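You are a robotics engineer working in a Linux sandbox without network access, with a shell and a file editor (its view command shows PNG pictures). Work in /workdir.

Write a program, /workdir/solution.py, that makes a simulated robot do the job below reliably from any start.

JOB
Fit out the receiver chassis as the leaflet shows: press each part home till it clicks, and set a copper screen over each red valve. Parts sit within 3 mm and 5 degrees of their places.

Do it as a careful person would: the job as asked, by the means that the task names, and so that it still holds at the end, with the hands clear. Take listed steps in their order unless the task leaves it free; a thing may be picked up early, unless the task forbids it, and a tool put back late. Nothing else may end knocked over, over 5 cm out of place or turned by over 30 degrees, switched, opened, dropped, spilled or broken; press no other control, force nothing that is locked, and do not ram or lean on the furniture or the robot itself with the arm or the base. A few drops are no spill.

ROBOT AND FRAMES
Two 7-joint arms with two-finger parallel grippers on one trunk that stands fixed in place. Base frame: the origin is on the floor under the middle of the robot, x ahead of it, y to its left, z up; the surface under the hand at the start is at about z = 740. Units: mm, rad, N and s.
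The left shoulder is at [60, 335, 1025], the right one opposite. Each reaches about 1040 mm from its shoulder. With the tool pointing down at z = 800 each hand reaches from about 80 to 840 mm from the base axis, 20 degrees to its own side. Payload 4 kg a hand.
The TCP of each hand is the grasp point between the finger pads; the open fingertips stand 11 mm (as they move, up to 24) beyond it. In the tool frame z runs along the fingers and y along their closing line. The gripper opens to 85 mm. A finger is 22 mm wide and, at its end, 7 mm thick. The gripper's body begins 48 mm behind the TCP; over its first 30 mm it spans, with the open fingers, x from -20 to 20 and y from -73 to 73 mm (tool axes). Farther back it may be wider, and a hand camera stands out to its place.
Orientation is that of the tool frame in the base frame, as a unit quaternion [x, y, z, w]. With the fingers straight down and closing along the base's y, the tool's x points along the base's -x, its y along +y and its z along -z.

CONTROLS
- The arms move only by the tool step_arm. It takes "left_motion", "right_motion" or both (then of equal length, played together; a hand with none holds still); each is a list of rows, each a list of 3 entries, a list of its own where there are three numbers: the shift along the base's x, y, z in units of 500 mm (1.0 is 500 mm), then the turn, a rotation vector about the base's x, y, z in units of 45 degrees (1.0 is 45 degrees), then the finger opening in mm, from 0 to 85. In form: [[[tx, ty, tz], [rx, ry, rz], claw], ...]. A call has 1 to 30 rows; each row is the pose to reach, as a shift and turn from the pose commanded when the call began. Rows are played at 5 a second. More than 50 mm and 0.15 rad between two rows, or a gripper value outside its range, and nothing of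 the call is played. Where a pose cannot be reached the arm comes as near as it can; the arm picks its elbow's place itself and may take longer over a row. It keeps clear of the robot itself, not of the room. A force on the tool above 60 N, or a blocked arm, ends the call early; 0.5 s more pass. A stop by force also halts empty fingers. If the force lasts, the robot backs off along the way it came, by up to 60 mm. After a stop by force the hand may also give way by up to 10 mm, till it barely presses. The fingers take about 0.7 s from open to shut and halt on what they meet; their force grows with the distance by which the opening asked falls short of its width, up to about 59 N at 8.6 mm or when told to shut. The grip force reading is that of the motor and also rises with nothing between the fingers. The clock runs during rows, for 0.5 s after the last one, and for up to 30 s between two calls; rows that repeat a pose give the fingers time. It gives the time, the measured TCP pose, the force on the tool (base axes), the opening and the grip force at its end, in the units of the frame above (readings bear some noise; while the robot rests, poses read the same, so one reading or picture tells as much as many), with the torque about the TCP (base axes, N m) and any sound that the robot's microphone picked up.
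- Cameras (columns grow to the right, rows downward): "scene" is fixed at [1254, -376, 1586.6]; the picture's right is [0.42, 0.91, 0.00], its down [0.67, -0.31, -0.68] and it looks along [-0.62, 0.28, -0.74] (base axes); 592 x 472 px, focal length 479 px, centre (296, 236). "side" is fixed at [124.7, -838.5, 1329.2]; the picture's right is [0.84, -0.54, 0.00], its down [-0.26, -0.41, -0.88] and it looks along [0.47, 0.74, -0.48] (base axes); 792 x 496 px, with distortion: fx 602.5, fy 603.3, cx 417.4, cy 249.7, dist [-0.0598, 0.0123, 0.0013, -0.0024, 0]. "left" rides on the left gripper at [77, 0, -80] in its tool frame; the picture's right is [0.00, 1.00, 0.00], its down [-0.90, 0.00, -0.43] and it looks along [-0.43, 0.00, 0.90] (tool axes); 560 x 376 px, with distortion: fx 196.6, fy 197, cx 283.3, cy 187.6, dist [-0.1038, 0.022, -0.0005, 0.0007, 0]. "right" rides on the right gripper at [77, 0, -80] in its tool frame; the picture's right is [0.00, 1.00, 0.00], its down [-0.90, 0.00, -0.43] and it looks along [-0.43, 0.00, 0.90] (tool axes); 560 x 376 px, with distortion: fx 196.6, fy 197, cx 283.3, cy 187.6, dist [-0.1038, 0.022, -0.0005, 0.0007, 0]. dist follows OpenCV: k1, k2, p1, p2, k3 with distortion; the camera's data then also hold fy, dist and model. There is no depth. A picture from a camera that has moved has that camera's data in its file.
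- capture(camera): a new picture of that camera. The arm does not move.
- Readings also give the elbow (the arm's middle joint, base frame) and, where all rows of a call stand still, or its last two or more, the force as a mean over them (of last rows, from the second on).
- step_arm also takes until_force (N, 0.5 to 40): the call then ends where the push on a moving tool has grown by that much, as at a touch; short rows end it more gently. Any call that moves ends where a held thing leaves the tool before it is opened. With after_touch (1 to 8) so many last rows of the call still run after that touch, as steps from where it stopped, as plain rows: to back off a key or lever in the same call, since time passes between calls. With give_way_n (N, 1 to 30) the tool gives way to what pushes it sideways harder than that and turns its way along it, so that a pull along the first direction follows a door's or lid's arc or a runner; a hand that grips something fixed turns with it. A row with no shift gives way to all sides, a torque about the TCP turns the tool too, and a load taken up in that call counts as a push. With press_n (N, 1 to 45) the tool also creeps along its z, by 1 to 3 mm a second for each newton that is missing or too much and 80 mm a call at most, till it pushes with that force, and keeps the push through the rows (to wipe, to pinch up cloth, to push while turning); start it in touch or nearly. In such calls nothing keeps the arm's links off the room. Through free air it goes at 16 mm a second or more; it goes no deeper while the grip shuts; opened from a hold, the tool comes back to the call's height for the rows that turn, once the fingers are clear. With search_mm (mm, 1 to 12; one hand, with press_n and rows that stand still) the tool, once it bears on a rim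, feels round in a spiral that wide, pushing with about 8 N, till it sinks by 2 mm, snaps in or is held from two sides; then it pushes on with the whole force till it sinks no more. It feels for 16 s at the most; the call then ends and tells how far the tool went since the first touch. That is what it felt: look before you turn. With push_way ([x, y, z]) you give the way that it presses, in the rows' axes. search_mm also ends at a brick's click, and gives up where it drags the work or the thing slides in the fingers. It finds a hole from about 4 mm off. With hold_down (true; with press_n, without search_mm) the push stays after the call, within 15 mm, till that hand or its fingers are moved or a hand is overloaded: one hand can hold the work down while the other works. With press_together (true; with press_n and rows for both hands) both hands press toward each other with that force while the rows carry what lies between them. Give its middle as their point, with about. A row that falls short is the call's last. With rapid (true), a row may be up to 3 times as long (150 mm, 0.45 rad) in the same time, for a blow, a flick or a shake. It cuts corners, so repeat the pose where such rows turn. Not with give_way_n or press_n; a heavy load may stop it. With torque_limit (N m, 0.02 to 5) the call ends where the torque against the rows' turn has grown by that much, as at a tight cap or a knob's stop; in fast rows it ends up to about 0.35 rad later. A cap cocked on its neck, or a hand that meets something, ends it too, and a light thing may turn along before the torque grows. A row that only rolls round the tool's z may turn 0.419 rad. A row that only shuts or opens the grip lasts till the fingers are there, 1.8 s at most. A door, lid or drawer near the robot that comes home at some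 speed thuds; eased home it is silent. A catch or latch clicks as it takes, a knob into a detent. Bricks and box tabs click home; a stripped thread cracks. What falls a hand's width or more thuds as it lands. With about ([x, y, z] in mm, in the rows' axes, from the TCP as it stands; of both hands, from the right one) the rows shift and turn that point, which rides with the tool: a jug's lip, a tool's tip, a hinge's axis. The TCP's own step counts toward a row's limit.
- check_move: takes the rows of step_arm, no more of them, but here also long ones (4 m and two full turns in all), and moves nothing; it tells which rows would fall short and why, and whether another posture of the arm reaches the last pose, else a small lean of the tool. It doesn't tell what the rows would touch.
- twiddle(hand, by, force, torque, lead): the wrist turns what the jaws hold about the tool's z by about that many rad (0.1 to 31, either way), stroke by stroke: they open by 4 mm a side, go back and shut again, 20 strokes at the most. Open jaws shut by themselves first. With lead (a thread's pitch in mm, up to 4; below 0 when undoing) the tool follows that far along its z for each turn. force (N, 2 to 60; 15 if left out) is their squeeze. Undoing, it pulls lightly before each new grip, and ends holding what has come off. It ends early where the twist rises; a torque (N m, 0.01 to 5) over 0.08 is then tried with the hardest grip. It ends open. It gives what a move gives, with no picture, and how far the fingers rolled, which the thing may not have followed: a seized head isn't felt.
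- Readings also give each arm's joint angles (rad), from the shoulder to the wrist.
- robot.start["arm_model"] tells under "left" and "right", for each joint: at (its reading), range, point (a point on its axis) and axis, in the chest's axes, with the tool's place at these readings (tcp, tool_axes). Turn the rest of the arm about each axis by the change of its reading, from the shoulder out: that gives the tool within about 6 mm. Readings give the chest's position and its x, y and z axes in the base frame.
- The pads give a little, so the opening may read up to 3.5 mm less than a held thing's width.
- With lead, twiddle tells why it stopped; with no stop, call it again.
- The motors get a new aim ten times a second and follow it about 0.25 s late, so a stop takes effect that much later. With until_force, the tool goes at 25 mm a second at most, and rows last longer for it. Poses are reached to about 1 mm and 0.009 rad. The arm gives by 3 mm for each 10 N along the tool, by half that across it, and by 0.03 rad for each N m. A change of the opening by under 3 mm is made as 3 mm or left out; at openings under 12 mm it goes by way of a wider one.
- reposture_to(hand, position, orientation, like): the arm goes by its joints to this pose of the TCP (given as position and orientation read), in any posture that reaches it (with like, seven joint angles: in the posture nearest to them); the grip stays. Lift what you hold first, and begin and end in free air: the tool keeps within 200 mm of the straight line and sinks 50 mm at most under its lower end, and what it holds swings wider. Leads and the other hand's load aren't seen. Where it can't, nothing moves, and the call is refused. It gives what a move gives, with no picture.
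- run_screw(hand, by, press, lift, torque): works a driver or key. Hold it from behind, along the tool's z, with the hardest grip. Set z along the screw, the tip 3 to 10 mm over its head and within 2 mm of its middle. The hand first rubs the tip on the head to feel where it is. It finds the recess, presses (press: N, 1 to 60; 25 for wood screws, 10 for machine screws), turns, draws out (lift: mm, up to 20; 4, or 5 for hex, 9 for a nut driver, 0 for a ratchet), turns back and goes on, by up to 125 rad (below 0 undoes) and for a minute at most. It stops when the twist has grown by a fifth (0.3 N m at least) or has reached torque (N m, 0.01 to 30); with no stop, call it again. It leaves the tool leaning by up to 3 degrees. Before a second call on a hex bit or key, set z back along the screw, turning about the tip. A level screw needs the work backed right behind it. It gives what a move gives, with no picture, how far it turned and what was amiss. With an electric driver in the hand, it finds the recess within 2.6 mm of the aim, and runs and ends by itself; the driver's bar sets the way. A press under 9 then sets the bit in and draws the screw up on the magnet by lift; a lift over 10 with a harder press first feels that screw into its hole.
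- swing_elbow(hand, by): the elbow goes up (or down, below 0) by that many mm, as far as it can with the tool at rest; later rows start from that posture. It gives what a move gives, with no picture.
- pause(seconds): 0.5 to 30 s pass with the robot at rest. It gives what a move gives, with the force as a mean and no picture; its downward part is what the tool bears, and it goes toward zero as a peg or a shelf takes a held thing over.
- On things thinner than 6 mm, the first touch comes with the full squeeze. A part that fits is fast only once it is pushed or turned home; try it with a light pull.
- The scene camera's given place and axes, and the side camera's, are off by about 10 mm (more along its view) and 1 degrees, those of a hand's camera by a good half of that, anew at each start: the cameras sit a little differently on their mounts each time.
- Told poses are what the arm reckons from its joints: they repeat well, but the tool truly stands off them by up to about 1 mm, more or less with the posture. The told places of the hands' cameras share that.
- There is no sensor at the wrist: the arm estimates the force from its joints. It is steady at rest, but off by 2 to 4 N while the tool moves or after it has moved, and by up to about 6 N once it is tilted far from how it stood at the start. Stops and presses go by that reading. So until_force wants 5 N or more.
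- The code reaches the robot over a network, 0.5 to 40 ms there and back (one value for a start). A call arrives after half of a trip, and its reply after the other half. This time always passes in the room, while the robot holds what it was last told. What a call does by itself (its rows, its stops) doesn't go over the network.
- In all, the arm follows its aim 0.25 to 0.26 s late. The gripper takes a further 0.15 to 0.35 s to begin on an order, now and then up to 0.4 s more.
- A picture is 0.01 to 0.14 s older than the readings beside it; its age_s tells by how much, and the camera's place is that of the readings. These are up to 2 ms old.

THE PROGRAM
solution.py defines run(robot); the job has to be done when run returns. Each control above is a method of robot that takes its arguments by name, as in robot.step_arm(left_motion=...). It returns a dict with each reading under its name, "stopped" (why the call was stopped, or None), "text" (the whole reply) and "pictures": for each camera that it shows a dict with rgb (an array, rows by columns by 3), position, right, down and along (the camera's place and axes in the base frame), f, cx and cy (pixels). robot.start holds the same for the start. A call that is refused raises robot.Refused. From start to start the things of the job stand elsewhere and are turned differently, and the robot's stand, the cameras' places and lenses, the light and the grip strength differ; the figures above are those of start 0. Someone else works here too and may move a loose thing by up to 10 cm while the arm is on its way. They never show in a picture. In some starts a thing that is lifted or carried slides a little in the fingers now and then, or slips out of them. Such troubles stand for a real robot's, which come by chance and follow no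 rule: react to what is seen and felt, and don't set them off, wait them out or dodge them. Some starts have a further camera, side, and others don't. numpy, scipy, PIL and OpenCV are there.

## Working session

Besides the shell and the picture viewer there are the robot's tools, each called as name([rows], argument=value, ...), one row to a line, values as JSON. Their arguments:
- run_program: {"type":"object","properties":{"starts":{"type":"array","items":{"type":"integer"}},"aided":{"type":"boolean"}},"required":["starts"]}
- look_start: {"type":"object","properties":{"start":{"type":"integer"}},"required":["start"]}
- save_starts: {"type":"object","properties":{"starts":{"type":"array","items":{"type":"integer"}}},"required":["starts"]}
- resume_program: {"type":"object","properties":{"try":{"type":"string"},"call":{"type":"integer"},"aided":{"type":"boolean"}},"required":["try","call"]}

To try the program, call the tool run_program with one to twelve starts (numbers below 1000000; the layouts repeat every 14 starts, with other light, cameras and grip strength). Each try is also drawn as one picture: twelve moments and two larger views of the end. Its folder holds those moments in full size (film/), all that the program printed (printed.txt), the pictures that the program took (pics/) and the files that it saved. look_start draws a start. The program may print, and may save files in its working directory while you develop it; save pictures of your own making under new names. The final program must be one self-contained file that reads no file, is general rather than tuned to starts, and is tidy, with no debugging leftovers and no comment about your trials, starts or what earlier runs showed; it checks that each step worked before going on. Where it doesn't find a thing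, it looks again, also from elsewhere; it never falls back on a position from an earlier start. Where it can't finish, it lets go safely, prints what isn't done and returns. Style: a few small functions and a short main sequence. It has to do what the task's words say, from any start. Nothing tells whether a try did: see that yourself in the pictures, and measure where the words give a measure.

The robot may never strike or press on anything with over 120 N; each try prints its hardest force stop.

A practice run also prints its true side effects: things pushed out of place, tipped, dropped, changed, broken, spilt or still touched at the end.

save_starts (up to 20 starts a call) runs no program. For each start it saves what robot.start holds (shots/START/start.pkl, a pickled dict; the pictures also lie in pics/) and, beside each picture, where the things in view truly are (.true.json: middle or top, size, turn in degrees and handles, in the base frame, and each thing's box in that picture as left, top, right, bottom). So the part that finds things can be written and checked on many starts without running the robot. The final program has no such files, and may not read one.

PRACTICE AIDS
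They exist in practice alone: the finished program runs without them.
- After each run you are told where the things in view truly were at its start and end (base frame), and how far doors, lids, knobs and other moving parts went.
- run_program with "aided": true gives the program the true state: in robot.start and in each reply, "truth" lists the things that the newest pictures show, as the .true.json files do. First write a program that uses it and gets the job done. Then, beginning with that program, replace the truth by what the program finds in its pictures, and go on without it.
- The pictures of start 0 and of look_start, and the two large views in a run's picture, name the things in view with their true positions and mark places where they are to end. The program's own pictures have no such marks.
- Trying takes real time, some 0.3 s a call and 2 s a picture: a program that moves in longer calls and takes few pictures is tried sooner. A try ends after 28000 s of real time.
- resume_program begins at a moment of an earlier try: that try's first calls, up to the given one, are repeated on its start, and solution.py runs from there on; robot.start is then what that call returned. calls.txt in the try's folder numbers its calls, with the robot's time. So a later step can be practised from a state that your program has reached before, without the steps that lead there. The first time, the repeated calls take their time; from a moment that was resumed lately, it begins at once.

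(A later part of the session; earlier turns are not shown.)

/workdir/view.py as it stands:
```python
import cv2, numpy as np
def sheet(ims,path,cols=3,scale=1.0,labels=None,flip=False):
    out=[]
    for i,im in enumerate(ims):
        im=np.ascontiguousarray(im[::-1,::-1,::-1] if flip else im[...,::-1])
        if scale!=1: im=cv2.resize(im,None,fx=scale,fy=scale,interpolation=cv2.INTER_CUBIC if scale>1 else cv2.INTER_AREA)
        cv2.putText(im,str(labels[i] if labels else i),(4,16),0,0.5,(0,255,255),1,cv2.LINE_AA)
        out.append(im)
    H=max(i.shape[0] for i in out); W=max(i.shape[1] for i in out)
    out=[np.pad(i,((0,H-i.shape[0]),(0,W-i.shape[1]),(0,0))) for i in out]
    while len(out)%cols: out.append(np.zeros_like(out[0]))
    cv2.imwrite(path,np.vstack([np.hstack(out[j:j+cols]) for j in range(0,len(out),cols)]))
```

```bash
cd /workdir; cat src/i_plan.py src/j_look.py
```

```text
from h_scene import *
from collections import namedtuple
from functools import cache

# ------------------------------------------------------------------ planning
# A grasp is the tool's pose in the part's frame.

FINGER_GAP, BACK_OFF = 4.5, 45.
Move = namedtuple('Move', 'cost hand part start grasp width goal')


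@cache
def side_grasps(kind):
    """Grasps across the part's widest stretch, their costs, and the width that the fingers meet."""
    zone, step = kind.grip_zone, 2.5 if kind.length < 40 else 5.
    angle, side, across, height = grid(np.radians(np.arange(0, 151, 15)), [-1, 1], np.arange(-7.5, 15, 2.5),
                                       np.arange(zone[0] - 5, zone[-1] + 5, step)).T
    tips = pose(np.c_[across, 0 * across, height], turn_y(np.pi - angle) @ turn_z((side > 0) * np.pi))
    x, _, z = np.moveaxis(apply(inv(tips), zone[:, None] * UP), -1, 0)
    covered = (np.abs(x) < 9) & (z < -2) & (z > -30)
    length = covered.sum(1)
    depth, off_centre = (np.where(covered, value, 0).sum(1) / np.maximum(length, 1) for value in (-z, np.abs(x)))
    cost = 2 * np.maximum(1 - length / min(22, len(zone)), 0) + np.maximum(9 - depth, 0) * 0.1 + np.maximum(off_centre - 4, 0) * 0.15
    grasps, balls = tips @ pose(-fingertip(2 * kind.radius) * UP), gripper_balls(2 * kind.radius)
    body = balls[balls[:, 2] < -25]
    x, y, z = np.moveaxis(apply(grasps, body[:, :3]), -1, 0)
    gap = (np.max([-x - kind.radius, np.abs(y) - kind.radius, z - kind.length], 0) - body[:, 3]).min(1)
    keep = (length >= min(12, 0.45 * len(zone))) & ((angle > 0) | (side > 0)) & (gap > 0)
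    return grasps[keep], cost[keep], 2 * kind.radius


@cache
def end_grasps(kind):
    """Grasps by the two ends, which only serve to lay a part elsewhere."""
    side, dip, across = grid([-1, 1], [3, 4.5, 6, 9], [-5, 0, 5]).T
    R = axes([1, 0, 0], np.outer(side, [0, 1, 0]))
    tools = pose(np.c_[dip - fingertip(min(kind.length, 80)), across, 0 * dip] + kind.middle, R)
    return tools, 3 + (9 - dip) * 0.15 + np.abs(across) * 0.1, kind.length


def rolls(kind, T):
    """The part's frame turned about its axis in the ways that make no difference to it."""
    if kind.square:
        return T @ pose(R=turn_z(np.arange(4) * np.pi / 2))
    angles = np.arange(0, 360, 15) if abs(T[2, 2]) > 0.6 else [0, -8, 8, -16, 16, -30, 30]
    return pose(T[:3, 3], axes(T[:3, 2], [1e-3, 0, -1]) @ turn_z(np.radians(angles)))


def backed(tool):
    return tool @ pose(-BACK_OFF * UP)


def hover_height(kind, T, prisms):
    """How far to lift a part so that it is clear of its neighbours."""
    prisms = np.array(prisms)
    near = prisms[(distances(point(T, kind.middle), prisms) < kind.length / 2 + 30) & (prisms[:, 7] == 0)]
    return max(60., near[near[:, 6] < 1000, 6].max(initial=0) + 20 - kind.lowest(T))


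def way_costs(hand, kind, T, grasps, width, prisms, least_gap=1.5):
    """For each grasp and each roll of a part in the pose T, how hard it is to have the hand there (inf: impossible)."""
    tools = rolls(kind, T) @ grasps[:, None]
    cost = np.full(tools.shape[:2], np.inf)
    fit = (tools[..., 2, 2] < -0.35) & (np.abs(tools[..., 2, 1]) < 0.55)
    if fit.any():
        cost[fit] = postures(hand, tools[fit], hover_height(kind, T, prisms))[1].min(1) + 3 * tools[fit, 2, 1] ** 2
    balls = gripper_balls(width + 2 * FINGER_GAP)
    balls += np.where(balls[:, 2:3] < -15, [0, 0, 0, 2], [0, 0, 0.7, 0])
    for shift in (0, BACK_OFF):
        fit = cost < np.inf
        if fit.any():
            gap = clearance(tools[fit] @ pose(-shift * UP), balls, prisms, 8.)
            cost[fit] += np.where(gap < least_gap, np.inf, np.maximum(7 - gap, 0) ** 2 * 0.06)
    return cost


def takes(hands, scene, part, family, least_gap):
    """For each hand (and each end of a screen), the more promising grasps of a family with their costs and rolls."""
    kind, found = part.kind, []
    grasps, weakness, width = family(kind)
    for hand in hands if width + 2 * FINGER_GAP <= 85 else []:
        for T in [part.pose] + [part.pose @ end_over_end(kind)] * (kind is SCREEN):
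            cost = way_costs(hand, kind, T, grasps, width, scene.obstacles(part, hand), least_gap)
            roll, cost = cost.argmin(1), cost.min(1) + weakness + RANDOM.random(len(cost)) * part.failures
            order = np.argsort(cost)[:np.isfinite(cost).sum()]
            slants = grasps[order, 2, :3].round(3) @ [1, 10, 100]
            if len(order):
                k = np.concatenate([order[slants == slant][:6] for slant in set(slants)])
                found.append((cost[k], hand, rolls(kind, T)[roll[k]], grasps[k], width))
    return found


def cheapest(options, scene, part, goal):
    """The best move that begins with one of the takes and ends with the part at the goal; None if there is none."""
    moves = []
    for cost, hand, starts, grasps, width in options:
        cost = cost + way_costs(hand, part.kind, goal, grasps, width, scene.obstacles(part, hand)).min(1)
        cost += np.arccos(-grasps[:, 2, 2]) ** 2 * (goal[2, 2] > 0.9) + 0.3 * (hand != scene.busy_hand)
        k = cost.argmin()
        moves.append(Move(cost[k], hand, part, starts[k], grasps[k], width, goal))
    return min((move for move in moves if move.cost < np.inf), key=lambda move: move.cost, default=None)


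def resting_poses(hands, scene, part, toward):
    """Poses on free, flat spots from which the part is likely to be taken with ease, the best first."""
    kind, prisms, poses = part.kind, np.array(scene.obstacles(part)), []
    spots = apply(scene.chassis, grid(np.arange(-170, 260, 15), np.arange(-600, 601, 15), [0]))
    spots[:, 2] = scene.support(spots)
    room = distances(spots + 3 * UP, prisms[1:]) + 1e3 * (prisms[1:, 6] < spots[:, 2:] + 1)
    room = np.min([room.min(1), scene.inland(spots) - 10, np.abs(scene.tray_edge(spots))], 0)
    for hand in hands:
        reaches = [norm(spots[:, :2] - shoulder(each)[:2]) for each in (hand, min(hands, key=lambda h: norm(shoulder(h) - part.middle)))]
        cost = (np.abs(reaches[0] - 560) / 150 + np.maximum(reaches[1] - 640, 0) / 40 + norm(shoulder(hand) - toward) / 200
                + np.maximum(kind.length / 2 + 30 - room, 0) / 6 + norm(spots - part.middle) / 400)
        cost[(room < kind.length / 2 + 3) | (norm(spots - part.middle) < 40)] = np.inf
        for _ in range(3):
            spot, value = spots[cost.argmin()], cost.min()
            cost[norm(spots - spot) < 80] = np.inf
            back = heading(shoulder(hand) - spot)
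            turns = [turn_z(back + yaw) @ turn_y(np.pi / 2) for yaw in (0, 0.7, -0.7)] if kind not in UPRIGHT_ONLY else []
            for k, R in enumerate([turn_z(back)] * (kind not in (LAMP, FUSE)) + turns):
                T = pose(spot, R) @ pose(-kind.middle)
                poses.append((value + 0.2 * k, raised(T, spot[2] - kind.lowest(T))))
    return [T for value, T in sorted(poses, key=lambda entry: entry[0]) if value < np.inf]


def detour(hands, scene, part, goal, options):
    """A move to a resting pose from which the part can go on to the goal, if there is a goal."""
    best = None
    for T in resting_poses(hands, scene, part, part.middle if goal is None else goal[:3, 3]) if options else []:
        move = cheapest(options, scene, part, T)
        if move and goal is not None:
            here, part.pose = part.pose, T
            onward = cheapest(takes(hands, scene, part, side_grasps, 1.5), scene, part, goal)
            part.pose, move = here, move._replace(cost=max(move.cost, onward.cost if onward else 50) + 1.5)
        if move and (best is None or move.cost < best.cost - 0.3):
            best = move
        if best and best.cost < min(option[0].min() for option in options) + 3.5:
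            break
    return best


def next_move(hands, scene, parts, goal):
    """What to do next to get one of the parts to the goal: that move itself, a detour, or clearing a neighbour away."""
    for least_gap in (1.5, -1.5, -5):
        options = {part: takes(hands, scene, part, side_grasps, least_gap) for part in parts}
        moves = [cheapest(options[part], scene, part, goal) for part in parts]
        if all(move is None or move.cost > 4.5 for move in moves):
            for part in parts:
                if part.detours < 3:
                    moves.append(detour(hands, scene, part, goal, options[part] + takes(hands, scene, part, end_grasps, least_gap)))
        if not any(moves):
            for other in sorted(scene.loose(), key=lambda other: norm(other.middle - parts[0].middle))[1:3]:
                if norm(other.middle - parts[0].middle) < 90 and other.detours < 2:
                    moves.append(detour(hands, scene, other, None, takes(hands, scene, other, side_grasps, least_gap)))
        if any(moves):
            return min(filter(None, moves), key=lambda move: move.cost)
    return None
from i_plan import *

# ------------------------------------------------------------------- looking

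CALIBRATION_LOOKS = [(-70, 55, 200), (0, -5, 195), (90, -75, 200)]
SURVEYS = [[(90, 250), (60, 490), (-150, 470), (-170, 230)],
           [(170, 90), (200, 370), (-30, 580), (-30, 350), (-190, 350), (-170, 80), (0, 80)]]


class Mishap(Exception):
    """A step did not work."""


def use(arms, scene, hand):
    """The arm of this hand, with the other one out of its way."""
    for other in arms.values():
        if other.hand != hand and not park(other, scene.uncharted()):
            raise Mishap(f'the {other.hand} arm cannot get out of the way')
    scene.busy_hand = hand
    return arms[hand]


def working_hands(arms):
    return [hand for hand, arm in arms.items() if arm.wood is not None]


def survey(arm, scene, spots, sides):
    """Pictures of the table from high above."""
    views = [go_look(arm, point(scene.chassis, [x, y * side, -30]), 250, scene.uncharted()) for side in sides for x, y in spots]
    return [view for view in views if view]


def find_chassis(robot, arms):
    """The scene with the chassis placed by its sockets, and the picture that showed them."""
    views = [View(picture) for picture in robot.start['pictures'].values()]
    for attempt in range(5):
        scene = Scene(spot_chassis(views))
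        arm = use(arms, scene, min(arms, key=lambda hand: norm(shoulder(hand) - scene.chassis[:3, 3])))
        view = go_look(arm, scene.chassis[:3, 3], 230 + 40 * (attempt % 2), scene.uncharted())
        if view:
            views, rough = views + [view], spot_chassis([view])
            guesses = [around(T, 42, 3, np.arange(-9, 10, 1.5)) for T in (rough, rough @ pose(2 * CHASSIS_MIDDLE, HALF_TURN))]
            scene.chassis, score = max((match_sockets(view, each) for each in guesses), key=lambda match: match[1])
            note('chassis', scene.chassis[:3, 3], score)  # dev
            if score > 8:
                return scene, view
    raise Mishap('the chassis was not found')


def explore(robot, arms):
    """Calibrates the hand cameras on the chassis and finds what is on the table."""
    scene, view = find_chassis(robot, arms)
    hands = [view.hand] + [hand for hand in arms if hand != view.hand and norm(shoulder(hand) - scene.chassis[:3, 3]) < 900]
    views = [view]
    for attempt in range(2):
        for hand in hands:
            arm, side = use(arms, scene, hand), SIDE[hand]
            for y, yaw, distance in CALIBRATION_LOOKS:
                spot = point(scene.chassis, [-20, y * side, 0])
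                views += filter(None, [go_look(arm, spot, distance + 30 * attempt, scene.uncharted(), np.radians(yaw) * side)])
            views += survey(arm, scene, SURVEYS[attempt], [side] if len(hands) > 1 else [-side, side])
        corrections, scene.chassis, sound = calibrate(views, scene.chassis)
        if sound:
            break
    else:
        raise Mishap('the cameras could not be calibrated on the chassis')
    for hand, correction in corrections.items():
        own = [mask_gripper(view) for view in views if view.hand == hand]
        arms[hand].correction, arms[hand].wood = correction, wood_tone(own, scene.chassis)
        for view in own:
            classify(view, arms[hand].wood)
    scene.chart(views)
    scene.take_stock(views)
    keep('scene', None, scene.chassis, views, scene=(scene.trays, scene.leaflet, scene.table), parts=[(p.kind.name, p.pose) for p in scene.parts], cor=corrections)  # dev
    note('explored', scene.chassis[:3, 3], np.degrees(heading(scene.chassis[:3, 0])), list(scene.trays), scene.leaflet is not None, 'missing', [k.name for k in scene.missing()], np.array([p.fit * 10 for p in scene.parts]))  # dev
    return scene


def see(arm):
    return classify(arm.look(), arm.wood)


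def look_near(arms, scene, spot, distance, spread):
    """Pictures of a spot from around it, by the nearest hand."""
    arm = use(arms, scene, min(working_hands(arms), key=lambda hand: norm(shoulder(hand) - spot) - 150 * (hand == scene.busy_hand)))
    outward = heading(spot - shoulder(arm.hand))
    views = [go_look(arm, spot + spread * level(outward + angle), distance, scene.uncharted()) for angle in (-1.2, np.pi, 1.2)]
    return [classify(view, arm.wood) for view in views if view]


def look_everywhere(arms, scene):
    """Surveys the whole table again, from new places first, until no part is missing."""
    hands, views = working_hands(arms), []
    for spots in SURVEYS[::-1]:
        for hand in hands:
            if scene.missing():
                arm = use(arms, scene, hand)
                views += [classify(view, arm.wood) for view in survey(arm, scene, spots, [SIDE[hand]] if len(hands) > 1 else [-1, 1])]
                scene.take_stock(views)
                note('everywhere; missing', [k.name for k in scene.missing()])  # dev


def look_again(arms, scene, part):
    """Finds a part anew that is not where it was thought to be."""
    if part in scene.parts:
        scene.parts.remove(part)
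    spot = np.r_[part.middle[:2], scene.support(part.middle[None]) + 15]
    views = look_near(arms, scene, spot, 210, 55)
    known = list(scene.parts)
    scene.take_stock(views, spot)
    for other in scene.parts:
        if other.kind is part.kind and other not in known:
            other.failures, other.detours = part.failures, part.detours
            keep('again', other.kind, other.pose, views)  # dev
            note('found again', other.middle - part.middle, other.fit)  # dev


def held_grasp(arm, kind, grasp):
    """The grasp as the hand's camera shows it."""
    view = see(arm)

    def prior(T):
        return apply(inv(view.tool) @ T, [[0, 0, 0], 2 * kind.middle, [kind.radius, 0, 0]])[:, 1] * 4

    def score(poses):
        matching, seen = agreement(kind, poses @ inv(grasp), [view])
        return matching - 0.25 * seen
    T = refine(kind, view.tool @ inv(grasp), [view], prior)
    fit = quality(kind, T, [view])
    if fit < 0.75:
        x, z, angle = RANDOM.normal(size=(3, 600)) * [[6], [6], [0.2]]
        guess = evolve(lambda poses: score(view.tool @ poses), pose(np.c_[x, 0 * x, z], turn_y(angle)), np.array([2, 0, 2]), np.array([0, 0.06, 0]))
        other = refine(kind, view.tool @ guess @ inv(grasp), [view], prior)
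        T = other if quality(kind, other, [view]) > fit + 0.05 else T
    keep('held', kind, T, [view], nominal=view.tool @ inv(grasp))  # dev
    D = inv(view.tool @ inv(grasp)) @ T  # dev
    note('  held', D[:3, 3], 'tilt', np.degrees(D[:2, 2]), fit, quality(kind, T, [view]))  # dev
    return inv(T) @ view.tool if quality(kind, T, [view]) > 0.4 else grasp


def check_seat(arm, scene, part):
    """Measures a fitted part from two sides; False if it is not seen at its place."""
    seat, views = scene.seat(part.place), [see(arm)]
    facing = (views[0].eye - part.middle) * [1, 1, 0]
    spot = part.middle + (45 * unit(np.cross(UP, facing)) if norm(facing) > 30 else 45 * level(heading(shoulder(arm.hand) - part.middle)))
    views += [classify(view, arm.wood) for view in [go_look(arm, spot, 150 + part.kind.length / 3, scene.obstacles(None, arm.hand))] if view]
    views = [scene.sight(view, point(seat, part.kind.middle), part) for view in views]
    part.pose = refine(part.kind, part.pose, views, lambda T: (T[:3, 3] - seat[:3, 3]) * [2, 2, 0.3], (5, 3, 2, 1.5))
    part.fit = quality(part.kind, part.pose, views)
    keep('seat', part.kind, part.pose, views, seat=seat)  # dev
    note('  seat', point(inv(seat), part.pose[:3, 3]), 'tilt', np.degrees(seat[:3, :2].T @ part.pose[:3, 2]), part.fit, len(views))  # dev
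    return part.fit > 0.3
```

```bash
cd /workdir; cat src/k_act.py src/x_dev.py solution.py rv.py; cat colours.json | head -c 2500
```

```text
from j_look import *

# ------------------------------------------------------------------ handling

PRESS_FORCES = (14, 24, 34, 45)
DOWN = [0, 0, -1]


def hover(arm, scene, part, tool, lift, balls):
    """Brings the hand above a tool pose."""
    joints, cost = postures(arm.hand, tool, lift)
    cost += 0.4 * np.abs(joints - arm.joints).max(-1)
    for k in np.argsort(cost)[:3]:
        if cost[k] < np.inf and travel(arm, raised(tool, lift), joints[k], balls, scene.obstacles(part, arm.hand)):
            return
    raise Mishap('no way there')


def holding(arm, move):
    return move.width - 7 < arm.width < move.width + 3


def grip(arm, scene, move):
    """Goes to the part, looks at it closely and closes the fingers on it."""
    part, kind = move.part, move.part.kind
    opening = move.width + 2 * FINGER_GAP
    lift = hover_height(kind, move.start, scene.obstacles(part))
    arm.move(claw=opening)
    hover(arm, scene, None, move.start @ move.grasp, lift, gripper_balls(opening))
    views = [see(arm)]
    if not arm.move(backed(move.start @ move.grasp), step=10, until_force=12):
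        raise Mishap('something is in the way')
    views = [scene.sight(view, part.middle, part) for view in views + [see(arm)]]
    T = scene.settle(kind, move.start, views, keep_ends=True) if part.place is None else move.start
    fit = quality(kind, T, views)
    keep('close', kind, T, views, nominal=move.start)  # dev
    note('  close', point(T, kind.middle) - part.middle, np.degrees(angle_between(T[:3, 2], move.start[:3, 2])), fit)  # dev
    if fit < POOR_FIT and part.place is None:
        raise Mishap('the part is not where it was')
    tool = move.start @ move.grasp
    if abs(T[2, 2]) > 0.97:
        tool[:3, 3] += point(T, kind.middle) - part.middle
        tool = T @ move.grasp if kind.square else tool
    else:
        tool = pose(T[:3, 3], axes(T[:3, 2], move.start[:3, 0])) @ move.grasp
    spare = clearance(tool, gripper_balls(move.width), scene.fixtures()[:1]) - 1.5
    tool = raised(tool, max(-spare, 0))
    part.pose = T
    arm.move(backed(tool))
    if not arm.move(tool, step=5, until_force=7) and norm(arm.pose[:3, 3] - tool[:3, 3]) > 2.5:
        note('  blocked', arm.pose[:3, 3] - tool[:3, 3], arm.force)  # dev
        arm.move(backed(tool), step=10)
        raise Mishap('the fingers met something')
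    arm.move(claw=max(move.width - 14, 0), rest=4)
    note('  width', arm.width, arm.force)  # dev
    if not holding(arm, move):
        arm.move(claw=opening, rest=3)
        raise Mishap('the fingers did not close on the part')
    return inv(T) @ tool


def carry(arm, scene, move, grasp, goal):
    """Takes the held part to above the goal, turned as suits the arm best; gives the goal so turned."""
    part, kind = move.part, move.part.kind
    prisms = scene.obstacles(part, arm.hand)
    lift = hover_height(kind, goal, prisms)
    frames = rolls(kind, goal)
    cost = way_costs(arm.hand, kind, goal, move.grasp[None], move.width, prisms)[0]
    cost += 0.3 * np.abs(postures(arm.hand, frames @ move.grasp, lift)[0] - arm.joints).max(-1).min(-1)
    if cost.min() == np.inf:
        raise Mishap('no room at the goal')
    load = np.c_[apply(inv(grasp), np.linspace(0.1, 0.9, 5)[:, None] * kind.length * UP), np.full(5, kind.radius)]
    hover(arm, scene, part, frames[cost.argmin()] @ move.grasp, lift, np.r_[gripper_balls(move.width), load])
    if not holding(arm, move):
        raise Mishap('the part slipped out')
    return frames[cost.argmin()]


def release(arm, move, lift):
    arm.move(claw=move.width + 2 * FINGER_GAP, rest=4)
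    arm.move(raised(arm.aim, 15), step=5)
    arm.move(raised(arm.aim, lift - 15), step=15)


def lay_down(arm, scene, move, grasp, goal):
    """Lowers the held part until it rests, and lets go."""
    tool = goal @ grasp
    arm.move(raised(tool, 25), step=10, until_force=10)
    arm.move(raised(tool, -3), step=2, until_force=5)
    note('  laid', arm.pose[:3, 3] - tool[:3, 3], arm.force)  # dev
    arm.move(raised(arm.pose, 0.5))
    move.part.pose = goal
    release(arm, move, hover_height(move.part.kind, goal, scene.obstacles(move.part)))


def press_home(arm, tool):
    """Presses harder and harder until the part clicks."""
    for force in PRESS_FORCES:
        arm.move(rest=5, press_n=force, push_way=DOWN)
        note('  press', force, arm.heard, arm.pose[:3, 3] - tool[:3, 3], arm.force)  # dev
        if 'snap' in arm.heard:
            return True
    return False


def insert(arm, move, grasp, goal, place):
    """Lowers the held part into or over its socket and presses it home; True if it clicked."""
    tool = goal @ grasp
    entry = place.rim - place.seat
    if not arm.move(raised(tool, (RED.length if move.part.kind is SCREEN else entry) + 7), step=10, until_force=10):
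        raise Mishap('something is in the way of the socket')
    arm.move(raised(tool, -2), step=4, until_force=6)
    heard = arm.heard
    note('  down', arm.heard, arm.pose[:3, 3] - tool[:3, 3], arm.force)  # dev
    if 'snap' not in heard and arm.pose[2, 3] - tool[2, 3] > max(entry - 5, 2.5):
        arm.move(raised(arm.pose, 4))
        arm.move(rest=4, press_n=12, search_mm=6, push_way=DOWN)
        heard = arm.heard
        note('  search', arm.heard, arm.pose[:3, 3] - tool[:3, 3], arm.force, arm.stopped[:60] if arm.stopped else None)  # dev
    clicked = 'snap' in heard or move.part.kind is SCREEN or press_home(arm, tool)
    arm.move(raised(arm.pose, 0.3))
    note('  eased', arm.pose[:3, 3] - tool[:3, 3], arm.force)  # dev
    return clicked


def perform(arms, scene, move, place):
    """Carries out one move; place is the socket that it ends in, if any."""
    arm, part, kind = use(arms, scene, move.hand), move.part, move.part.kind
    grasp = grip(arm, scene, move)
    lift = hover_height(kind, move.start, scene.obstacles(part))
    if not (arm.move(raised(arm.aim, 12), step=4) and arm.move(raised(arm.aim, lift - 12), step=15) and holding(arm, move)):
        raise Mishap('the part slipped out')
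    if place:  # dev
        held_grasp(arm, kind, grasp)  # dev
    goal = carry(arm, scene, move, grasp, move.goal)
    if place is None:
        lay_down(arm, scene, move, grasp, goal)
        part.detours += 1
        return look_again(arms, scene, part)
    grasp = held_grasp(arm, kind, grasp)
    part.clicked = insert(arm, move, grasp, goal, place)
    part.pose, part.place = goal, place
    release(arm, move, hover_height(kind, goal, scene.obstacles(part)))
    check_seat(arm, scene, part)


def recover(arms, scene, part):
    """Gets the hand clear after a mishap and finds out where the part is."""
    arm = arms[scene.busy_hand]
    part.failures += 1
    arm.move(claw=min(arm.width + 10, 85), rest=4)
    arm.move(raised(arm.pose, max(TABLE + 150 - arm.pose[2, 3], 0)), step=10)
    look_again(arms, scene, part)


def fit(arms, scene, place):
    """Gets a part of the right kind into a place; True if it is there."""
    goal = scene.seat(place)
    for _ in range(8):
        if place.kind in scene.missing():
            look_everywhere(arms, scene)
        parts = [part for part in scene.loose() if part.kind is place.kind]
        move = next_move(working_hands(arms), scene, parts, goal) if parts else None
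        if move is None:
            return False
        note(move.part.kind.name, move.hand, 'fit' if move.goal is goal else 'detour', move.part.middle, 'axis', move.start[:3, 2] * 10, 'angle', np.degrees(np.arccos(-move.grasp[2, 2])) * np.sign(move.grasp[2, 0] + 1e-6), move.grasp[:3, 3], move.cost)  # dev
        try:
            perform(arms, scene, move, place if move.goal is goal else None)
        except Mishap as mishap:
            note('  MISHAP', mishap)  # dev
            recover(arms, scene, move.part)
        if move.part.place is place:
            return True
    return False


def run(robot):
    arms = {hand: Arm(robot, hand) for hand in SIDE}
    scene = explore(robot, arms)
    for place in PLACES:
        if not fit(arms, scene, place):
            print('not fitted:', place.kind.name)
    for arm in arms.values():
        park(arm, scene.uncharted())
    note('done')  # dev
import time,pickle,numpy as np
np.set_printoptions(suppress=True,precision=1,linewidth=200)
ST={'t':0,'n':0,'truth':None,'on':False}
def note(*a):
    if not ST['on']: return
    with open('log.txt','a') as f: print(f"{ST['t']:.0f}#{ST['n']}",*[f'{x:.2f}' if isinstance(x,(float,np.floating)) else x for x in a],file=f)
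def keep(tag,kind,T,views,**k):
    if not ST['on']: return
    with open('fits.pkl','ab') as f: pickle.dump(dict(tag=tag,t=ST['t'],kind=kind and kind.name,T=T,views=[(v.number,v.pose,v.tool,v.opening,v.hand,getattr(v,'wood',None)) for v in views],**k),f)
class Rec:
    def __init__(s,robot): s.r=robot; s.start=robot.start; s.Refused=robot.Refused; ST['on']=True; s.k=0; s.last=robot.start
    def __getattr__(s,n):
        def f(**k):
            ST['n']+=1
            try: r=getattr(s.r,n)(**k)
            except s.Refused as e: note('REFUSED',n,str(e)[:200]); raise
            if n=='capture':
                p=r['pictures'][k['camera']]; p['number']=s.k; s.k+=1
                with open('pics.pkl','ab') as f: pickle.dump((p,r.get('truth')),f)
            else: ST['t']=r['time_s']; s.last=r
            if r['stopped'] and not ('until_force' in k or 'search_mm' in k): note('STOP',n,r['stopped'][:150])
            if r.get('heard') and r['heard']!='snap': note('HEARD',r['heard'])
            if 'short' in r['text'] : note('SHORT',[l for l in r['text'].split('\n') if 'short' in l][0][:200])
            return r
        return f
import os
os.environ['OMP_NUM_THREADS']=os.environ['OPENBLAS_NUM_THREADS']='1'
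import sys; sys.path.insert(0,'/workdir/src')
import k_act, x_dev, traceback, cv2
cv2.setNumThreads(1)
def run(robot):
    try: k_act.run(x_dev.Rec(robot))
    except Exception: x_dev.note(traceback.format_exc()); print('crashed')
import sys; sys.path.insert(0,'/workdir/src')
from k_act import *
import pickle,glob
from view import sheet
np.set_printoptions(suppress=True,precision=1,linewidth=200)
BY={k.name:k for k in KINDS}
def stream(p):
    out=[]
    with open(p,'rb') as f:
        while True:
            try: out.append(pickle.load(f))
            except Exception: return out
class Run:
    def __init__(s,name):
        s.dir=glob.glob(f'/workdir/runs/{name}')[0]; s.F=stream(s.dir+'/fits.pkl'); s.P=stream(s.dir+'/pics.pkl')
    def view(s,rec,cl=True):
        n,T,tool,op,hand,wood=rec; v=View(s.P[n][0]); v.pose,v.tool,v.opening,v.hand=T,tool,op,hand; v.truth=s.P[n][1]; mask_gripper(v)
        return classify(v,wood) if cl else v
    def scene(s):
        f=s.F[0]; S=Scene(f['T']); S.trays,S.leaflet,S.table=f['scene']; S.parts=[Part(BY[n],T) for n,T in f['parts']]; return S
def draw(v,kind,T,size=200,others=(),mm=None):
    c=point(T,kind.middle); u=v.project(c); w=min(int((mm or kind.length*1.3+30)*197/norm(v.eye-c)),375)|1; s=size/w
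    im=cv2.resize(cv2.getRectSubPix(np.float32(v.rgb*(1+0.5*(v.clear[...,None]==0)*np.float32([1,0,1]))),(w,w),tuple(map(float,u))),(size,size),interpolation=cv2.INTER_CUBIC)
    im=(np.clip(im/255,0,1)**.8*255).astype(np.uint8)
    for P,col in [(o,(255,80,80)) for o in others]+[(T,(0,255,255))]:
        for p in outline(kind,P,v)[1]:
            q=((p-u)*s+(size-1)/2).round().astype(int)
            if 0<=q.min() and q.max()<size: im[q[1],q[0]]=col
    return im
if __name__=='__main__':
    R=Run(sys.argv[1]); tags=sys.argv[2].split(','); t0,t1=(map(float,sys.argv[3:5]) if len(sys.argv)>3 else (0,1e9)); ims=[];lab=[]
    for f in R.F:
        if f['tag'] in tags and t0<=f['t']<=t1:
            for r in f['views']:
                ims.append(draw(R.view(r,False),BY[f['kind']],f['T'],others=[f['nominal']] if 'nominal' in f else [f['seat']] if 'seat' in f else [])); lab.append(f"{f['t']:.0f} {f['tag']}")
    sheet(ims,'tmp/a.png',min(8,len(ims)),labels=lab)
{"wood": [-0.01, 0.03, 0.02, 0.03, 0.06, 0.17, -0.66, -0.28, -0.04], "tray": [-0.09, 0.1, 0.2, 0.03, 0.03, 0.17, -0.49, -0.4, 0.25], "paint": [-0.37, 0.44, -0.11, 0.04, 0.03, 0.23, -0.54, -0.05, 0.06], "black": [-0.15, 0.27, -0.92, 0.09, 0.15, 0.35, -0.89, -0.54, 0.39], "brown": [0.07, 0.16, -0.82, 0.11, 0.14, 0.39, -0.74, -0.79, 0.83], "red": [0.81, 0.29, -0.48, 0.15, 0.12, 0.28, -0.25, -0.39, 0.71], "green": [-0.88, -0.08, -0.47, 0.08, 0.09, 0.24, 0.22, -0.03, 0.66], "blue": [-0.62, 0.92, -0.32, 0.06, 0.05, 0.23, -0.72, 0.02, -0.02], "yellow": [-0.06, -0.65, 0.06, 0.04, 0.22, 0.22, -0.69, -0.52, 0.32], "gold": [0.01, -0.64, -0.13, 0.06, 0.13, 0.26, -0.83, -0.69, 0.54], "brass": [0.01, -0.42, -0.24, 0.08, 0.18, 0.34, -0.8, -0.66, 0.55], "copper": [0.46, -0.39, -0.65, 0.13, 0.2, 0.34, -0.6, -0.65, 0.21], "orange": [0.35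, -0.67, -0.12, 0.06, 0.32, 0.19, -0.81, -0.69, 0.5], "white": [-0.23, 0.35, 0.4, 0.04, 0.05, 0.22, -0.7, -0.43, 0.34], "glass": [-0.19, 0.33, -0.14, 0.05, 0.06, 0.2, -0.78, 0.13, -0.2]}
```

```bash
cd /workdir; cat runs/009_start0/log.txt | cut -c1-210
```

```text
13#5 chassis [641. -50. 784.] 25.09
84#43 explored [641.3 -49.9 784. ] -0.06 [1, -1] True missing [] [8.2 7.6 8.2 8.  7.2 7.  8.  9.  8.8 7.7 8.6 7.  7.9 7.6 8.9 8.6 7.3 7.4]
84#43 large knob left fit [796.4  44.9 753.2] axis [-0.3 -0.  10. ] angle 15.00 [-3.3  0.  29.3] 2.10
124#51   close [-0.7  0.5 -1.1] 1.51 0.67
129#54   width 41.3 [-1.1  1.1  1.6]
132#57   held [ -1.9   0.7 -11.4] tilt [-5.6  1.8] 0.75 0.75
138#61   held [ -2.2   0.9 -11.2] tilt [-4.8  1.4] 0.73 0.73
142#63   down None [-0.   0.1  3.6] [-0.6  0.8  0.6]
143#64   press 14 None [ 1.2 -0.6  3.5] [-3.8  2.7 12.7]
145#65   press 24 None [ 0.7 -2.7  1.3] [-6.2  2.8 23.2]
147#66   press 34 None [ 0.4 -4.6 -3.3] [-8.7  2.9 32.8]
148#67   press 45 None [ 0.2 -4.9 -5.2] [-13.3   5.1  44.7]
149#68   eased [ 0.2 -4.9 -5.3] [-13.2   5.2  44.7]
157#74   seat [-1.9 -8.   5.7] tilt [5.9 7.9] 0.44 2
157#74 small knob right fit [ 734.8 -526.4  753.2] axis [-0.2 -0.1 10. ] angle 0.00 [-2.5  0.  29.1] 1.35
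174#82   close [-1.6 -0.7 -1.8] 1.23 0.76
179#85   width 27.3 [2.1 0.4 1.7]
182#88   held [-3.5  0.1 -9.2] tilt [-5.7 -0.9] 0.82 0.82
185#90   held [-2.6  0.1 -7.1] tilt [-3.8 -0.9] 0.66 0.66
189#92   down None [0.1 0.2 7.3] [0.7 0.  3.2]
190#93   press 14 None [0.1 0.2 7.2] [-2.4 -2.1 13.8]
192#94   press 24 None [0.1 0.8 6.3] [-5.4 -3.6 23.5]
194#95   press 34 None [-0.9  3.9 -0.3] [-8.6 -2.8 30.6]
196#96   press 45 None [-0.1  5.5 -9.3] [-13.   -2.2  42.8]
196#97   eased [-0.1  5.5 -9.3] [-12.9  -2.2  42.8]
205#104   seat [-0.2  0.2 -0.2] tilt [ 4.4 -1. ] 0.21 2
205#104 small knob left fit [766.  373.  759.5] axis [ 0.1  0.  10. ] angle -15.00 [-1.2  0.  30.7] 1.78
220#112   close [ 1.5 -2.   1. ] 0.69 0.79
225#115   width 27.7 [-1.3  1.3  1.3]
228#118   held [ 1.3 -0.1 -0.9] tilt [0.6 0.1] 0.81 0.81
232#121   held [ 0.9 -0.  -0.7] tilt [0.4 0.2] 0.66 0.66
235#123   down None [-0.2 -1.6 12.4] [ 0.  -1.8  1.5]
239#125   search None [ 0.3 -2.5  1.8] [0.1 0.6 2. ] stopped in row 5 (left hand): it sank and bears again, or is
241#126   press 14 None [ 0.4 -2.9  1.3] [-3.7  4.  13.9]
243#127   press 24 None [ 0.3 -3.   1.1] [-6.8  7.4 23.5]
244#128   press 34 snap [-0.1 -2.8  0. ] [-10.1  10.   34. ]
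245#129   eased [-0.1 -2.8  0. ] [-10.2  10.   34.1]
254#136   seat [ 0.3 -0.4  1.6] tilt [-0.5 -1.8] 0.62 2
254#136 fuse right fit [ 804.8 -318.5  748.8] axis [-3.5  9.2  1.5] angle -30.00 [-14.8   0.   40.3] 2.99
276#147   close [-1.6  2.2  0.2] 5.08 0.69
282#150   width 17.9 [ 1.7 -0.7  2.7]
284#153   held [13.   2.1 -8.3] tilt [3.6 0.5] 0.72 0.72
290#156   held [12.7  1.9 -7.7] tilt [2.3 0.6] 0.40 0.40
294#158   down None [-0.   0.5 -0.7] [0.5 0.9 3.8]
296#159   press 14 None [ 0.3  0.3 -0.9] [-1.6 -0.5 14.4]
298#160   press 24 None [ 1.5 -0.9 -1.9] [-2.2 -1.7 23.3]
299#161   press 34 None [ 1.8 -1.  -2. ] [-4.8 -2.9 34.5]
301#162   press 45 None [ 2.9 -0.2 -6.7] [-2.6 -2.7 41. ]
302#163   eased [ 2.9 -0.2 -6.7] [-2.6 -3.2 40.4]
311#170   seat [-0.9  3.2  0.6] tilt [ 15.2 -21.1] 0.50 2
311#170 lamp right detour [ 624.6 -309.8  757.3] axis [  0.6 -10.   -0.7] angle -90.00 [-22.2   0.   19. ] 5.84
332#176   close [ 0.2  0.7 -0.8] 7.77 0.72
337#179   width 15.6 [0.4 0.4 2. ]
351#186   laid [-0.   0.1  1.3] [ 0.7 -0.1  2.3]
383#207 everywhere; missing ['lamp']
411#224 everywhere; missing []
411#224 lamp right fit [ 577.8 -549.3  748.3] axis [-9.5 -3.   0.2] angle 45.00 [-19.9   0.   33.9] 3.95
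426#232   close [-5.2  0.6  1.9] 1.02 0.70
431#235   width 0.0 [-1.6  0.7  5.8]
434#236   MISHAP the fingers did not close on the part
469#257 everywhere; missing ['lamp']
500#274 everywhere; missing []
500#274 lamp right fit [ 584.5 -550.9  748.7] axis [-9.9 -1.1  0.1] angle -45.00 [-19.9   0.   33.9] 3.86
514#280   close [ 1.  -0.7 -0.1] 3.90 0.73
520#283   width 15.6 [-0.8  0.2  2.4]
523#286   held [ 3.5 -0.  -1.2] tilt [ 2.7 -0.1] 0.64 0.64
530#289   held [-3.5 -0.  -1.4] tilt [-11.    0.2] 0.55 0.55
534#291   down None [ 0.4 -0.2 14.5] [ 1.3 -1.3  2.9]
540#293   search None [-2.   0.4  8.5] [ 2.7 -0.2  3.6] stopped in row 5 (right hand): it sank and bears again, or i
542#294   press 14 None [-2.2  0.5  8.3] [-0.5 -1.8 13.7]
544#295   press 24 None [-2.4  0.7  8.1] [-5.4 -2.9 24.1]
546#296   press 34 None [-2.4  0.9  7.6] [-9.  -4.2 33.8]
547#297   press 45 None [-1.6  0.9  4.2] [-10.6  -4.6  41. ]
548#298   eased [-1.6  0.8  4. ] [-10.4  -4.7  40.7]
558#305   seat [ 0.2 -0.7 -6.6] tilt [5.  2.9] 0.38 2
558#305 capacitor right fit [ 476.1 -199.8  755.2] axis [-3.1  9.5 -0.1] angle -30.00 [-9.5  0.  40.7] 1.32
578#313   close [-1.7 -1.7 -2.4] 0.58 0.74
583#316   width 30.0 [ 2.1 -0.8  2.4]
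586#319   held [ 0.8  0.1 -1.1] tilt [ 1.3 -0.1] 0.61 0.61
596#324   held [ 2.   0.2 -1. ] tilt [ 0.9 -0.2] 0.60 0.60
600#326   down None [-0.1  0.   9.7] [-1.8 -0.4  0.9]
604#328   search None [0.5 2.2 1. ] [-1.4  0.9  0.3] stopped in row 5 (right hand): it sank and bears again, or i
606#329   press 14 None [0.6 2.2 0.7] [-6.3 -1.9 13.4]
608#330   press 24 None [0.6 2.1 0.5] [-10.3  -4.   23.7]
610#331   press 34 snap [ 0.3  2.4 -0.9] [-15.6  -5.8  34.1]
610#332   eased [ 0.3  2.4 -0.9] [-15.1  -5.5  33.2]
627#340   seat [-0.3  8.6 -0.4] tilt [ 0.4 -7.8] 0.60 2
627#340 capacitor right detour [ 867.4 -417.4  756.9] axis [ 9.7  2.2 -0.7] angle 105.00 [-18.1   0.   -1.2] 3.77
638#347   close [ 1.3 -0.2 -3.7] 4.26 0.80
644#350   width 29.6 [-0.5 -1.9  0.7]
660#355   laid [ 0.5  0.1 -1.1] [ 0.5 -1.2  2.6]
697#379 everywhere; missing ['capacitor']
726#396 everywhere; missing []
726#396 capacitor right fit [ 577.  -558.9  754.7] axis [-9.6 -2.8 -0. ] angle 45.00 [-14.4   0.   61.9] 1.91
741#402   close [0.8 2.3 0.3] 0.64 0.63
746#405   width 29.6 [-1.5  0.7  3.5]
749#408   held [ 0.4  0.1 -3.1] tilt [-0.2  0. ] 0.39 0.39
749#409 REFUSED reposture_to it found no way there; nothing moved
758#412   held [ 0.9  0.1 -5.7] tilt [0.1 0. ] 0.38 0.38
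764#414   down None [0.7 0.2 1.7] [-0.3  0.9  2.1]
765#415   press 14 None [1.  0.1 1.3] [-1.9  0.3 13.6]
767#416   press 24 None [ 1.1 -0.1  1.2] [-5.6 -2.5 23.5]
769#417   press 34 snap [ 0.6 -0.2  0.3] [-10.1  -3.9  33.1]
769#418   eased [ 0.6 -0.2  0.3] [-10.1  -4.   33.2]
777#424   seat [ 0.2 -0.5 -2.4] tilt [0.2 1.1] 0.61 2
777#424 square can right fit [ 626.1 -374.1  783. ] axis [-0. -0. 10.] angle 0.00 [-0.   0.  58.7] 0.00
783#429   close [0.2 0.2 1.3] 0.40 0.40
783#429   MISHAP the part is not where it was
812#448 everywhere; missing ['square can']
846#465 everywhere; missing []
846#465 square can right fit [ 626.1 -374.3  783.2] axis [ 0. -0. 10.] angle 0.00 [-0.   0.  58.7] 0.00
864#470   close [-1.1  0.9 -0.9] 0.17 0.75
870#473   width 32.0 [ 0.9 -0.1  2.1]
872#476   held [ 2.  -0.   3.1] tilt [1.1 0. ] 0.23 0.23
876#479   held [32.6 -0.  18.3] tilt [-35.4   0. ] 0.26 0.44
881#481   down None [0.5 1.  5.7] [0.2 0.8 2.2]
899#483   search None [-0.3  4.3  5.7] [-4.1 -6.4  9. ] None
901#484   press 14 None [-0.1  4.1  5.6] [-6.3 -8.2 15. ]
902#485   press 24 None [0.1 3.6 5.2] [-9.4 -9.5 23.9]
904#486   press 34 None [0.2 3.5 5.1] [-11.5 -11.9  33.8]
906#487   press 45 None [1.1 3.4 3.9] [-12.7 -14.5  43.7]
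907#488   eased [1.1 3.4 3.8] [-12.6 -14.4  43.9]
912#492   seat [ 0.1 -0.1 -7.3] tilt [-0.4  7.4] 0.14 1
912#492 square can left fit [626.4 275.4 783. ] axis [ 0.  0. 10.] angle -30.00 [-9.4  0.  55.6] 0.57
928#500   close [ 1.3 -2.3  0.8] 0.79 0.86
933#503   width 32.0 [-1.8  0.5  1.3]
936#506   held [-1.   0.   0.8] tilt [ 0.5 -0.1] 0.61 0.69
942#509   held [0.8 0.1 0.6] tilt [-3. -0.] 0.58 0.58
946#511   down None [ 0.5 -1.2  7.6] [ 2.4 -3.3 -2. ]
965#513   search None [ 2.7 -1.1  5. ] [-12.7  -2.    9.8] None
967#514   press 14 None [ 2.7 -1.1  5. ] [-14.6  -0.4  14.4]
968#515   press 24 None [ 2.7 -1.1  4.5] [-17.6   2.4  23.4]
970#516   press 34 snap [ 1.3 -0.4  2.8] [-23.2   9.6  34. ]
971#517   eased [ 1.3 -0.4  2.8] [-23.3   8.7  32.8]
976#519 HEARD pop
982#524   seat [-0.   1.2 -0. ] tilt [ 0.9 -2. ] 0.62 2
982#524 blue coil left fit [566.5 367.  762.2] axis [-1.  -9.9 -0.5] angle -30.00 [-12.    0.   36.7] 1.91
991#530   close [ 0.7 -0.3 -1.8] 2.64 0.91
996#533   width 29.2 [ 1.5 -0.6  0.8]
999#536   held [ 0.1 -0.   0.2] tilt [1.7 0.2] 0.70 0.70
1004#539   held [ 0.1 -0.   0.4] tilt [1.3 0.1] 0.54 0.54
1008#541   down None [ 0.1 -0.2 11.1] [-3.1  0.1 -0.6]
1013#543   search None [ 0.7 -2.8  2.5] [-0.9 -1.2  2.2] stopped in row 5 (left hand): it sank and bears again, or is
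1015#544   press 14 None [ 0.9 -3.1  1.6] [-3.3  0.5 13.2]
1016#545   press 24 snap [ 0.4 -3.6  0.9] [-7.8  0.5 23.6]
1017#546   eased [ 0.4 -3.6  0.9] [-8.   0.6 23.6]
1029#554   seat [ 0.5 -1.7  1.5] tilt [ 1.  -0.2] 0.66 2
1029#554 green coil left fit [728.8 166.8 762.4] axis [-8.3  5.6  0.1] angle 60.00 [-18.2   0.   53. ] 3.41
1046#562   close [ 1.5 -0.7  1.3] 0.44 0.85
1051#565   width 29.2 [-0.4  1.6 -0.4]
1054#568   held [-1.6  0.1  4.5] tilt [-1.7 -0.1] 0.56 0.56
1070#572   held [-1.   0.1 -0.2] tilt [ 1.1 -0.1] 0.70 0.70
1075#574   down None [ 0.6 -0.   1.1] [-2.7  1.7  5.8]
1077#575   press 14 None [0.8 0.2 0.9] [-3.2  2.4 13.4]
1079#576   press 24 None [1.  0.6 0.7] [-6.   4.5 23.7]
1081#577   press 34 snap [ 1.   0.4 -0.6] [-8.7  5.6 33.9]
1081#578   eased [ 1.   0.4 -0.6] [-8.5  5.5 33.8]
1090#585   seat [ 0.5  0.8 -1.6] tilt [ 0.3 -0.7] 0.80 2
1090#585 red valve left fit [626.6 200.  790.9] axis [ 0.  0. 10.] angle 0.00 [-2.5  0.  50.8] 0.00
1103#592   close [-0.7 -0.9  0.3] 0.72 0.73
1108#595   width 30.8 [ 0.2  0.6 -0.8]
1110#598   held [0.5 0.  1.1] tilt [ 2.  -0.1] 0.74 0.74
1115#601   held [ 0.4 -0.   0.2] tilt [ 0.9 -0. ] 0.75 0.75
1120#603   down None [ 0.4 -1.4  9.3] [ 0.1 -2.   0.8]
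1139#605   search None [-0.4 -2.   5.6] [ 6.5 -0.8  5.4] None
1140#606   press 14 snap [-0.3 -1.7  2. ] [ 3.5  0.3 12.3]
1141#607   eased [-0.3 -1.7  2. ] [ 3.3  0.3 12.3]
1150#614   seat [-1.2  3.3  0.1] tilt [-0.1 -4.2] 0.71 2
1150#614 red valve left fit [682.4 272.9 763.5] axis [-6.2 -7.9 -0. ] angle -45.00 [-14.3   0.   68.8] 1.55
1156#620   close [ 0.3 -1.2 -0.5] 0.19 0.95
1162#623   width 30.4 [ 1.  -1.   0.3]
1164#626   held [ 0.6 -0.3  0.4] tilt [0.4 0.3] 0.84 0.84
1178#631   held [-0.2 -0.   0.5] tilt [0.9 0. ] 0.82 0.82
1183#633   down None [ 1.1 -0.2  8.4] [-0.6  0.  -1.9]
1201#635   search snap [1.5 0.9 3.1] [-1.   1.3 -0.1] stopped in row 5 (left hand): it sank and bears again, or is
1201#636   eased [1.5 0.8 3.1] [-1.5  1.5 -1.2]
1213#643   seat [0.3 0.  5. ] tilt [-0.6  2.6] 0.68 2
1213#643 copper screen left fit [576.  467.3 775.9] axis [ 0.1  0.1 10. ] angle 0.00 [-0.   0.  67.6] 0.00
1224#649   close [-0.1 -1.7  1.4] 0.22 0.76
1230#652   width 42.1 [-0.2 -0.9 -0.8]
1232#655   held [-0.3  0.1  0.1] tilt [-0.5 -0.2] 0.76 0.76
1236#658   held [-0.4  0.1  0.2] tilt [-0.4 -0.3] 0.71 0.71
1243#660   down None [ 0.2  0.5 10.8] [-0.8  0.1 -0.3]
1262#662   search None [ 0.3 -0.3  0.4] [-2.5 -2.8  7.6] None
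1262#663   eased [ 0.4 -0.3  0.4] [-2.6 -2.6  8.2]
1272#670   seat [-0.1 -0.3  0.4] tilt [-0.1 -0.3] 0.49 2
1272#670 copper screen left fit [789.3 -94.3 777.2] axis [-0.1  0.  10. ] angle 30.00 [-1.3  0.  74.5] 0.27
1284#676   close [ 0.1 -0.1  0.3] 1.12 0.64
1289#679   width 42.5 [-1.   0.3 -0.8]
1292#682   held [-1.3 -0.4 -5.2] tilt [1.  0.5] 0.80 0.80
1295#685   held [-2.8 -0.4 -5. ] tilt [1.5 0.7] 0.58 0.58
1302#687   down None [ 0.1 -1.   6.1] [-1.6  1.4  0.8]
1310#689   search None [-0.1  1.5 -4.4] [-1.9  1.2  0.4] stopped in row 5 (left hand): it sank and bears again, or is
1310#690   eased [ 0.   1.3 -4.4] [-1.9  0.9 -0.3]
1317#696   seat [-0.1  0.1  0.6] tilt [-0.1  0.3] 0.52 2
1317#696 gold valve left fit [ 532.2 -354.4  762.9] axis [-9.8  1.8 -0. ] angle -60.00 [-18.1   0.   43.9] 3.18
1331#703   close [-0.2 -1.3  0.1] 2.81 0.84
1337#706   width 30.0 [-0.5  1.7 -1.2]
1340#709   held [ 1.9  0.7 -0.8] tilt [-0.2 -0.1] 0.78 0.78
1340#710 REFUSED reposture_to it found no way there; nothing moved
1340#711 REFUSED reposture_to it found no way there; nothing moved
1350#714   held [ 1.8  0.7 -0.7] tilt [-0.6 -0.2] 0.77 0.77
1355#716   down None [-1.  -0.8  9.2] [0.1 2.  1.7]
1365#718   search None [-4.2  0.1  6.1] [-0.6  2.3  0.9] stopped in row 5 (left hand): it sank and bears again, or is
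1366#719   press 14 None [-4.5  0.   5.4] [-4.9  7.4 12.9]
1368#720   press 24 snap [-3.3  0.   1.3] [-8.   8.3 21.8]
1369#721   eased [-3.3  0.   1.3] [-7.9  8.2 22. ]
1383#728   seat [0.1 0.3 3.7] tilt [-4.9  0.5] 0.58 2
1383#728 clear valve right detour [ 586.3 -459.3  763.1] axis [ 9.7 -2.5  0. ] angle -105.00 [-18.    0.   60.8] 3.55
1413#738   close [0.6 1.1 0.1] 0.21 0.79
1419#741   width 30.4 [0.8 0.2 3.6]
1434#746   laid [ 0.3  0.1 -0.3] [ 0.3 -0.7  2.5]
1467#767 everywhere; missing ['clear valve']
1499#784 everywhere; missing []
1499#784 clear valve right fit [ 617.9 -388.4  762.5] axis [-8.3 -5.6  0. ] angle 45.00 [-14.3   0.   78.8] 1.96
1514#792   close [-1.4  1.8  1. ] 0.17 0.58
1519#795   width 30.0 [-1.6 -0.8  2.8]
1522#798   held [-38.9 -33.1  24.6] tilt [20.3 17.1] 0.27 0.40
1523#800 REFUSED reposture_to it found no way there; nothing moved
1534#805   held [-1.2 -1.   8.1] tilt [-0.4 -0.3] 0.42 0.42
1540#807   down None [ 0.1 -0.3 20.2] [-0.9 -0.4  1.6]
1554#809   search None [-2.9 -3.  14.4] [-0.9 -0.4  3.7] stopped in row 5 (right hand): it sank and bears again, or i
1556#810   press 14 None [-2.9 -3.2 14.2] [-4.2 -2.4 13.7]
1557#811   press 24 snap [-1.6 -2.7  9.6] [-5.2 -3.7 23.7]
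1558#812   eased [-1.6 -2.7  9.6] [-5.1 -3.7 23.7]
1574#820   seat [ 0. -0. -6.] tilt [-0.   0.2] 0.62 2
1574#820 clear valve left detour [660.8 475.7 755.3] axis [ 5.9 -8.  -0.3] angle 90.00 [-16.3   0.   57. ] 3.50
1595#829   close [0.3 0.3 0.6] 1.68 0.76
1601#832   width 30.8 [-0.8  0.5 -0.3]
1614#837   laid [ 0.4 -0.4  0.2] [-0.3  1.6  0.1]
1639#855 everywhere; missing []
1639#855 clear valve left fit [603.  476.6 755.8] axis [-5.7 -8.2  0.1] angle -45.00 [-14.3   0.   68.8] 1.75
1658#863   close [ 0.1 -1.1 -0.4] 0.42 0.91
1663#866   width 30.0 [1.3 1.5 0.5]
1666#869   held [-0.4  0.  -0.2] tilt [ 1.9 -0.1] 0.84 0.84
1680#872   held [-0.6  0.   0.1] tilt [1.1 0. ] 0.59 0.59
1686#874   down None [ 0.9 -0.2  7.9] [-0.1  3.1 -0.2]
1704#876   search None [-1.1 -0.3  6.4] [0.3 3.2 6.4] None
1706#877   press 14 None [-1.5 -0.5  6.1] [-2.3  5.3 13. ]
1707#878   press 24 snap [-0.8 -0.9  2.8] [-4.1  8.4 24.1]
1708#879   eased [-0.8 -0.9  2.8] [-4.   8.5 24. ]
1723#885   seat [ 0.1 -0.1  2.5] tilt [-3.3 -0.8] 0.58 2
1734#890 done
```

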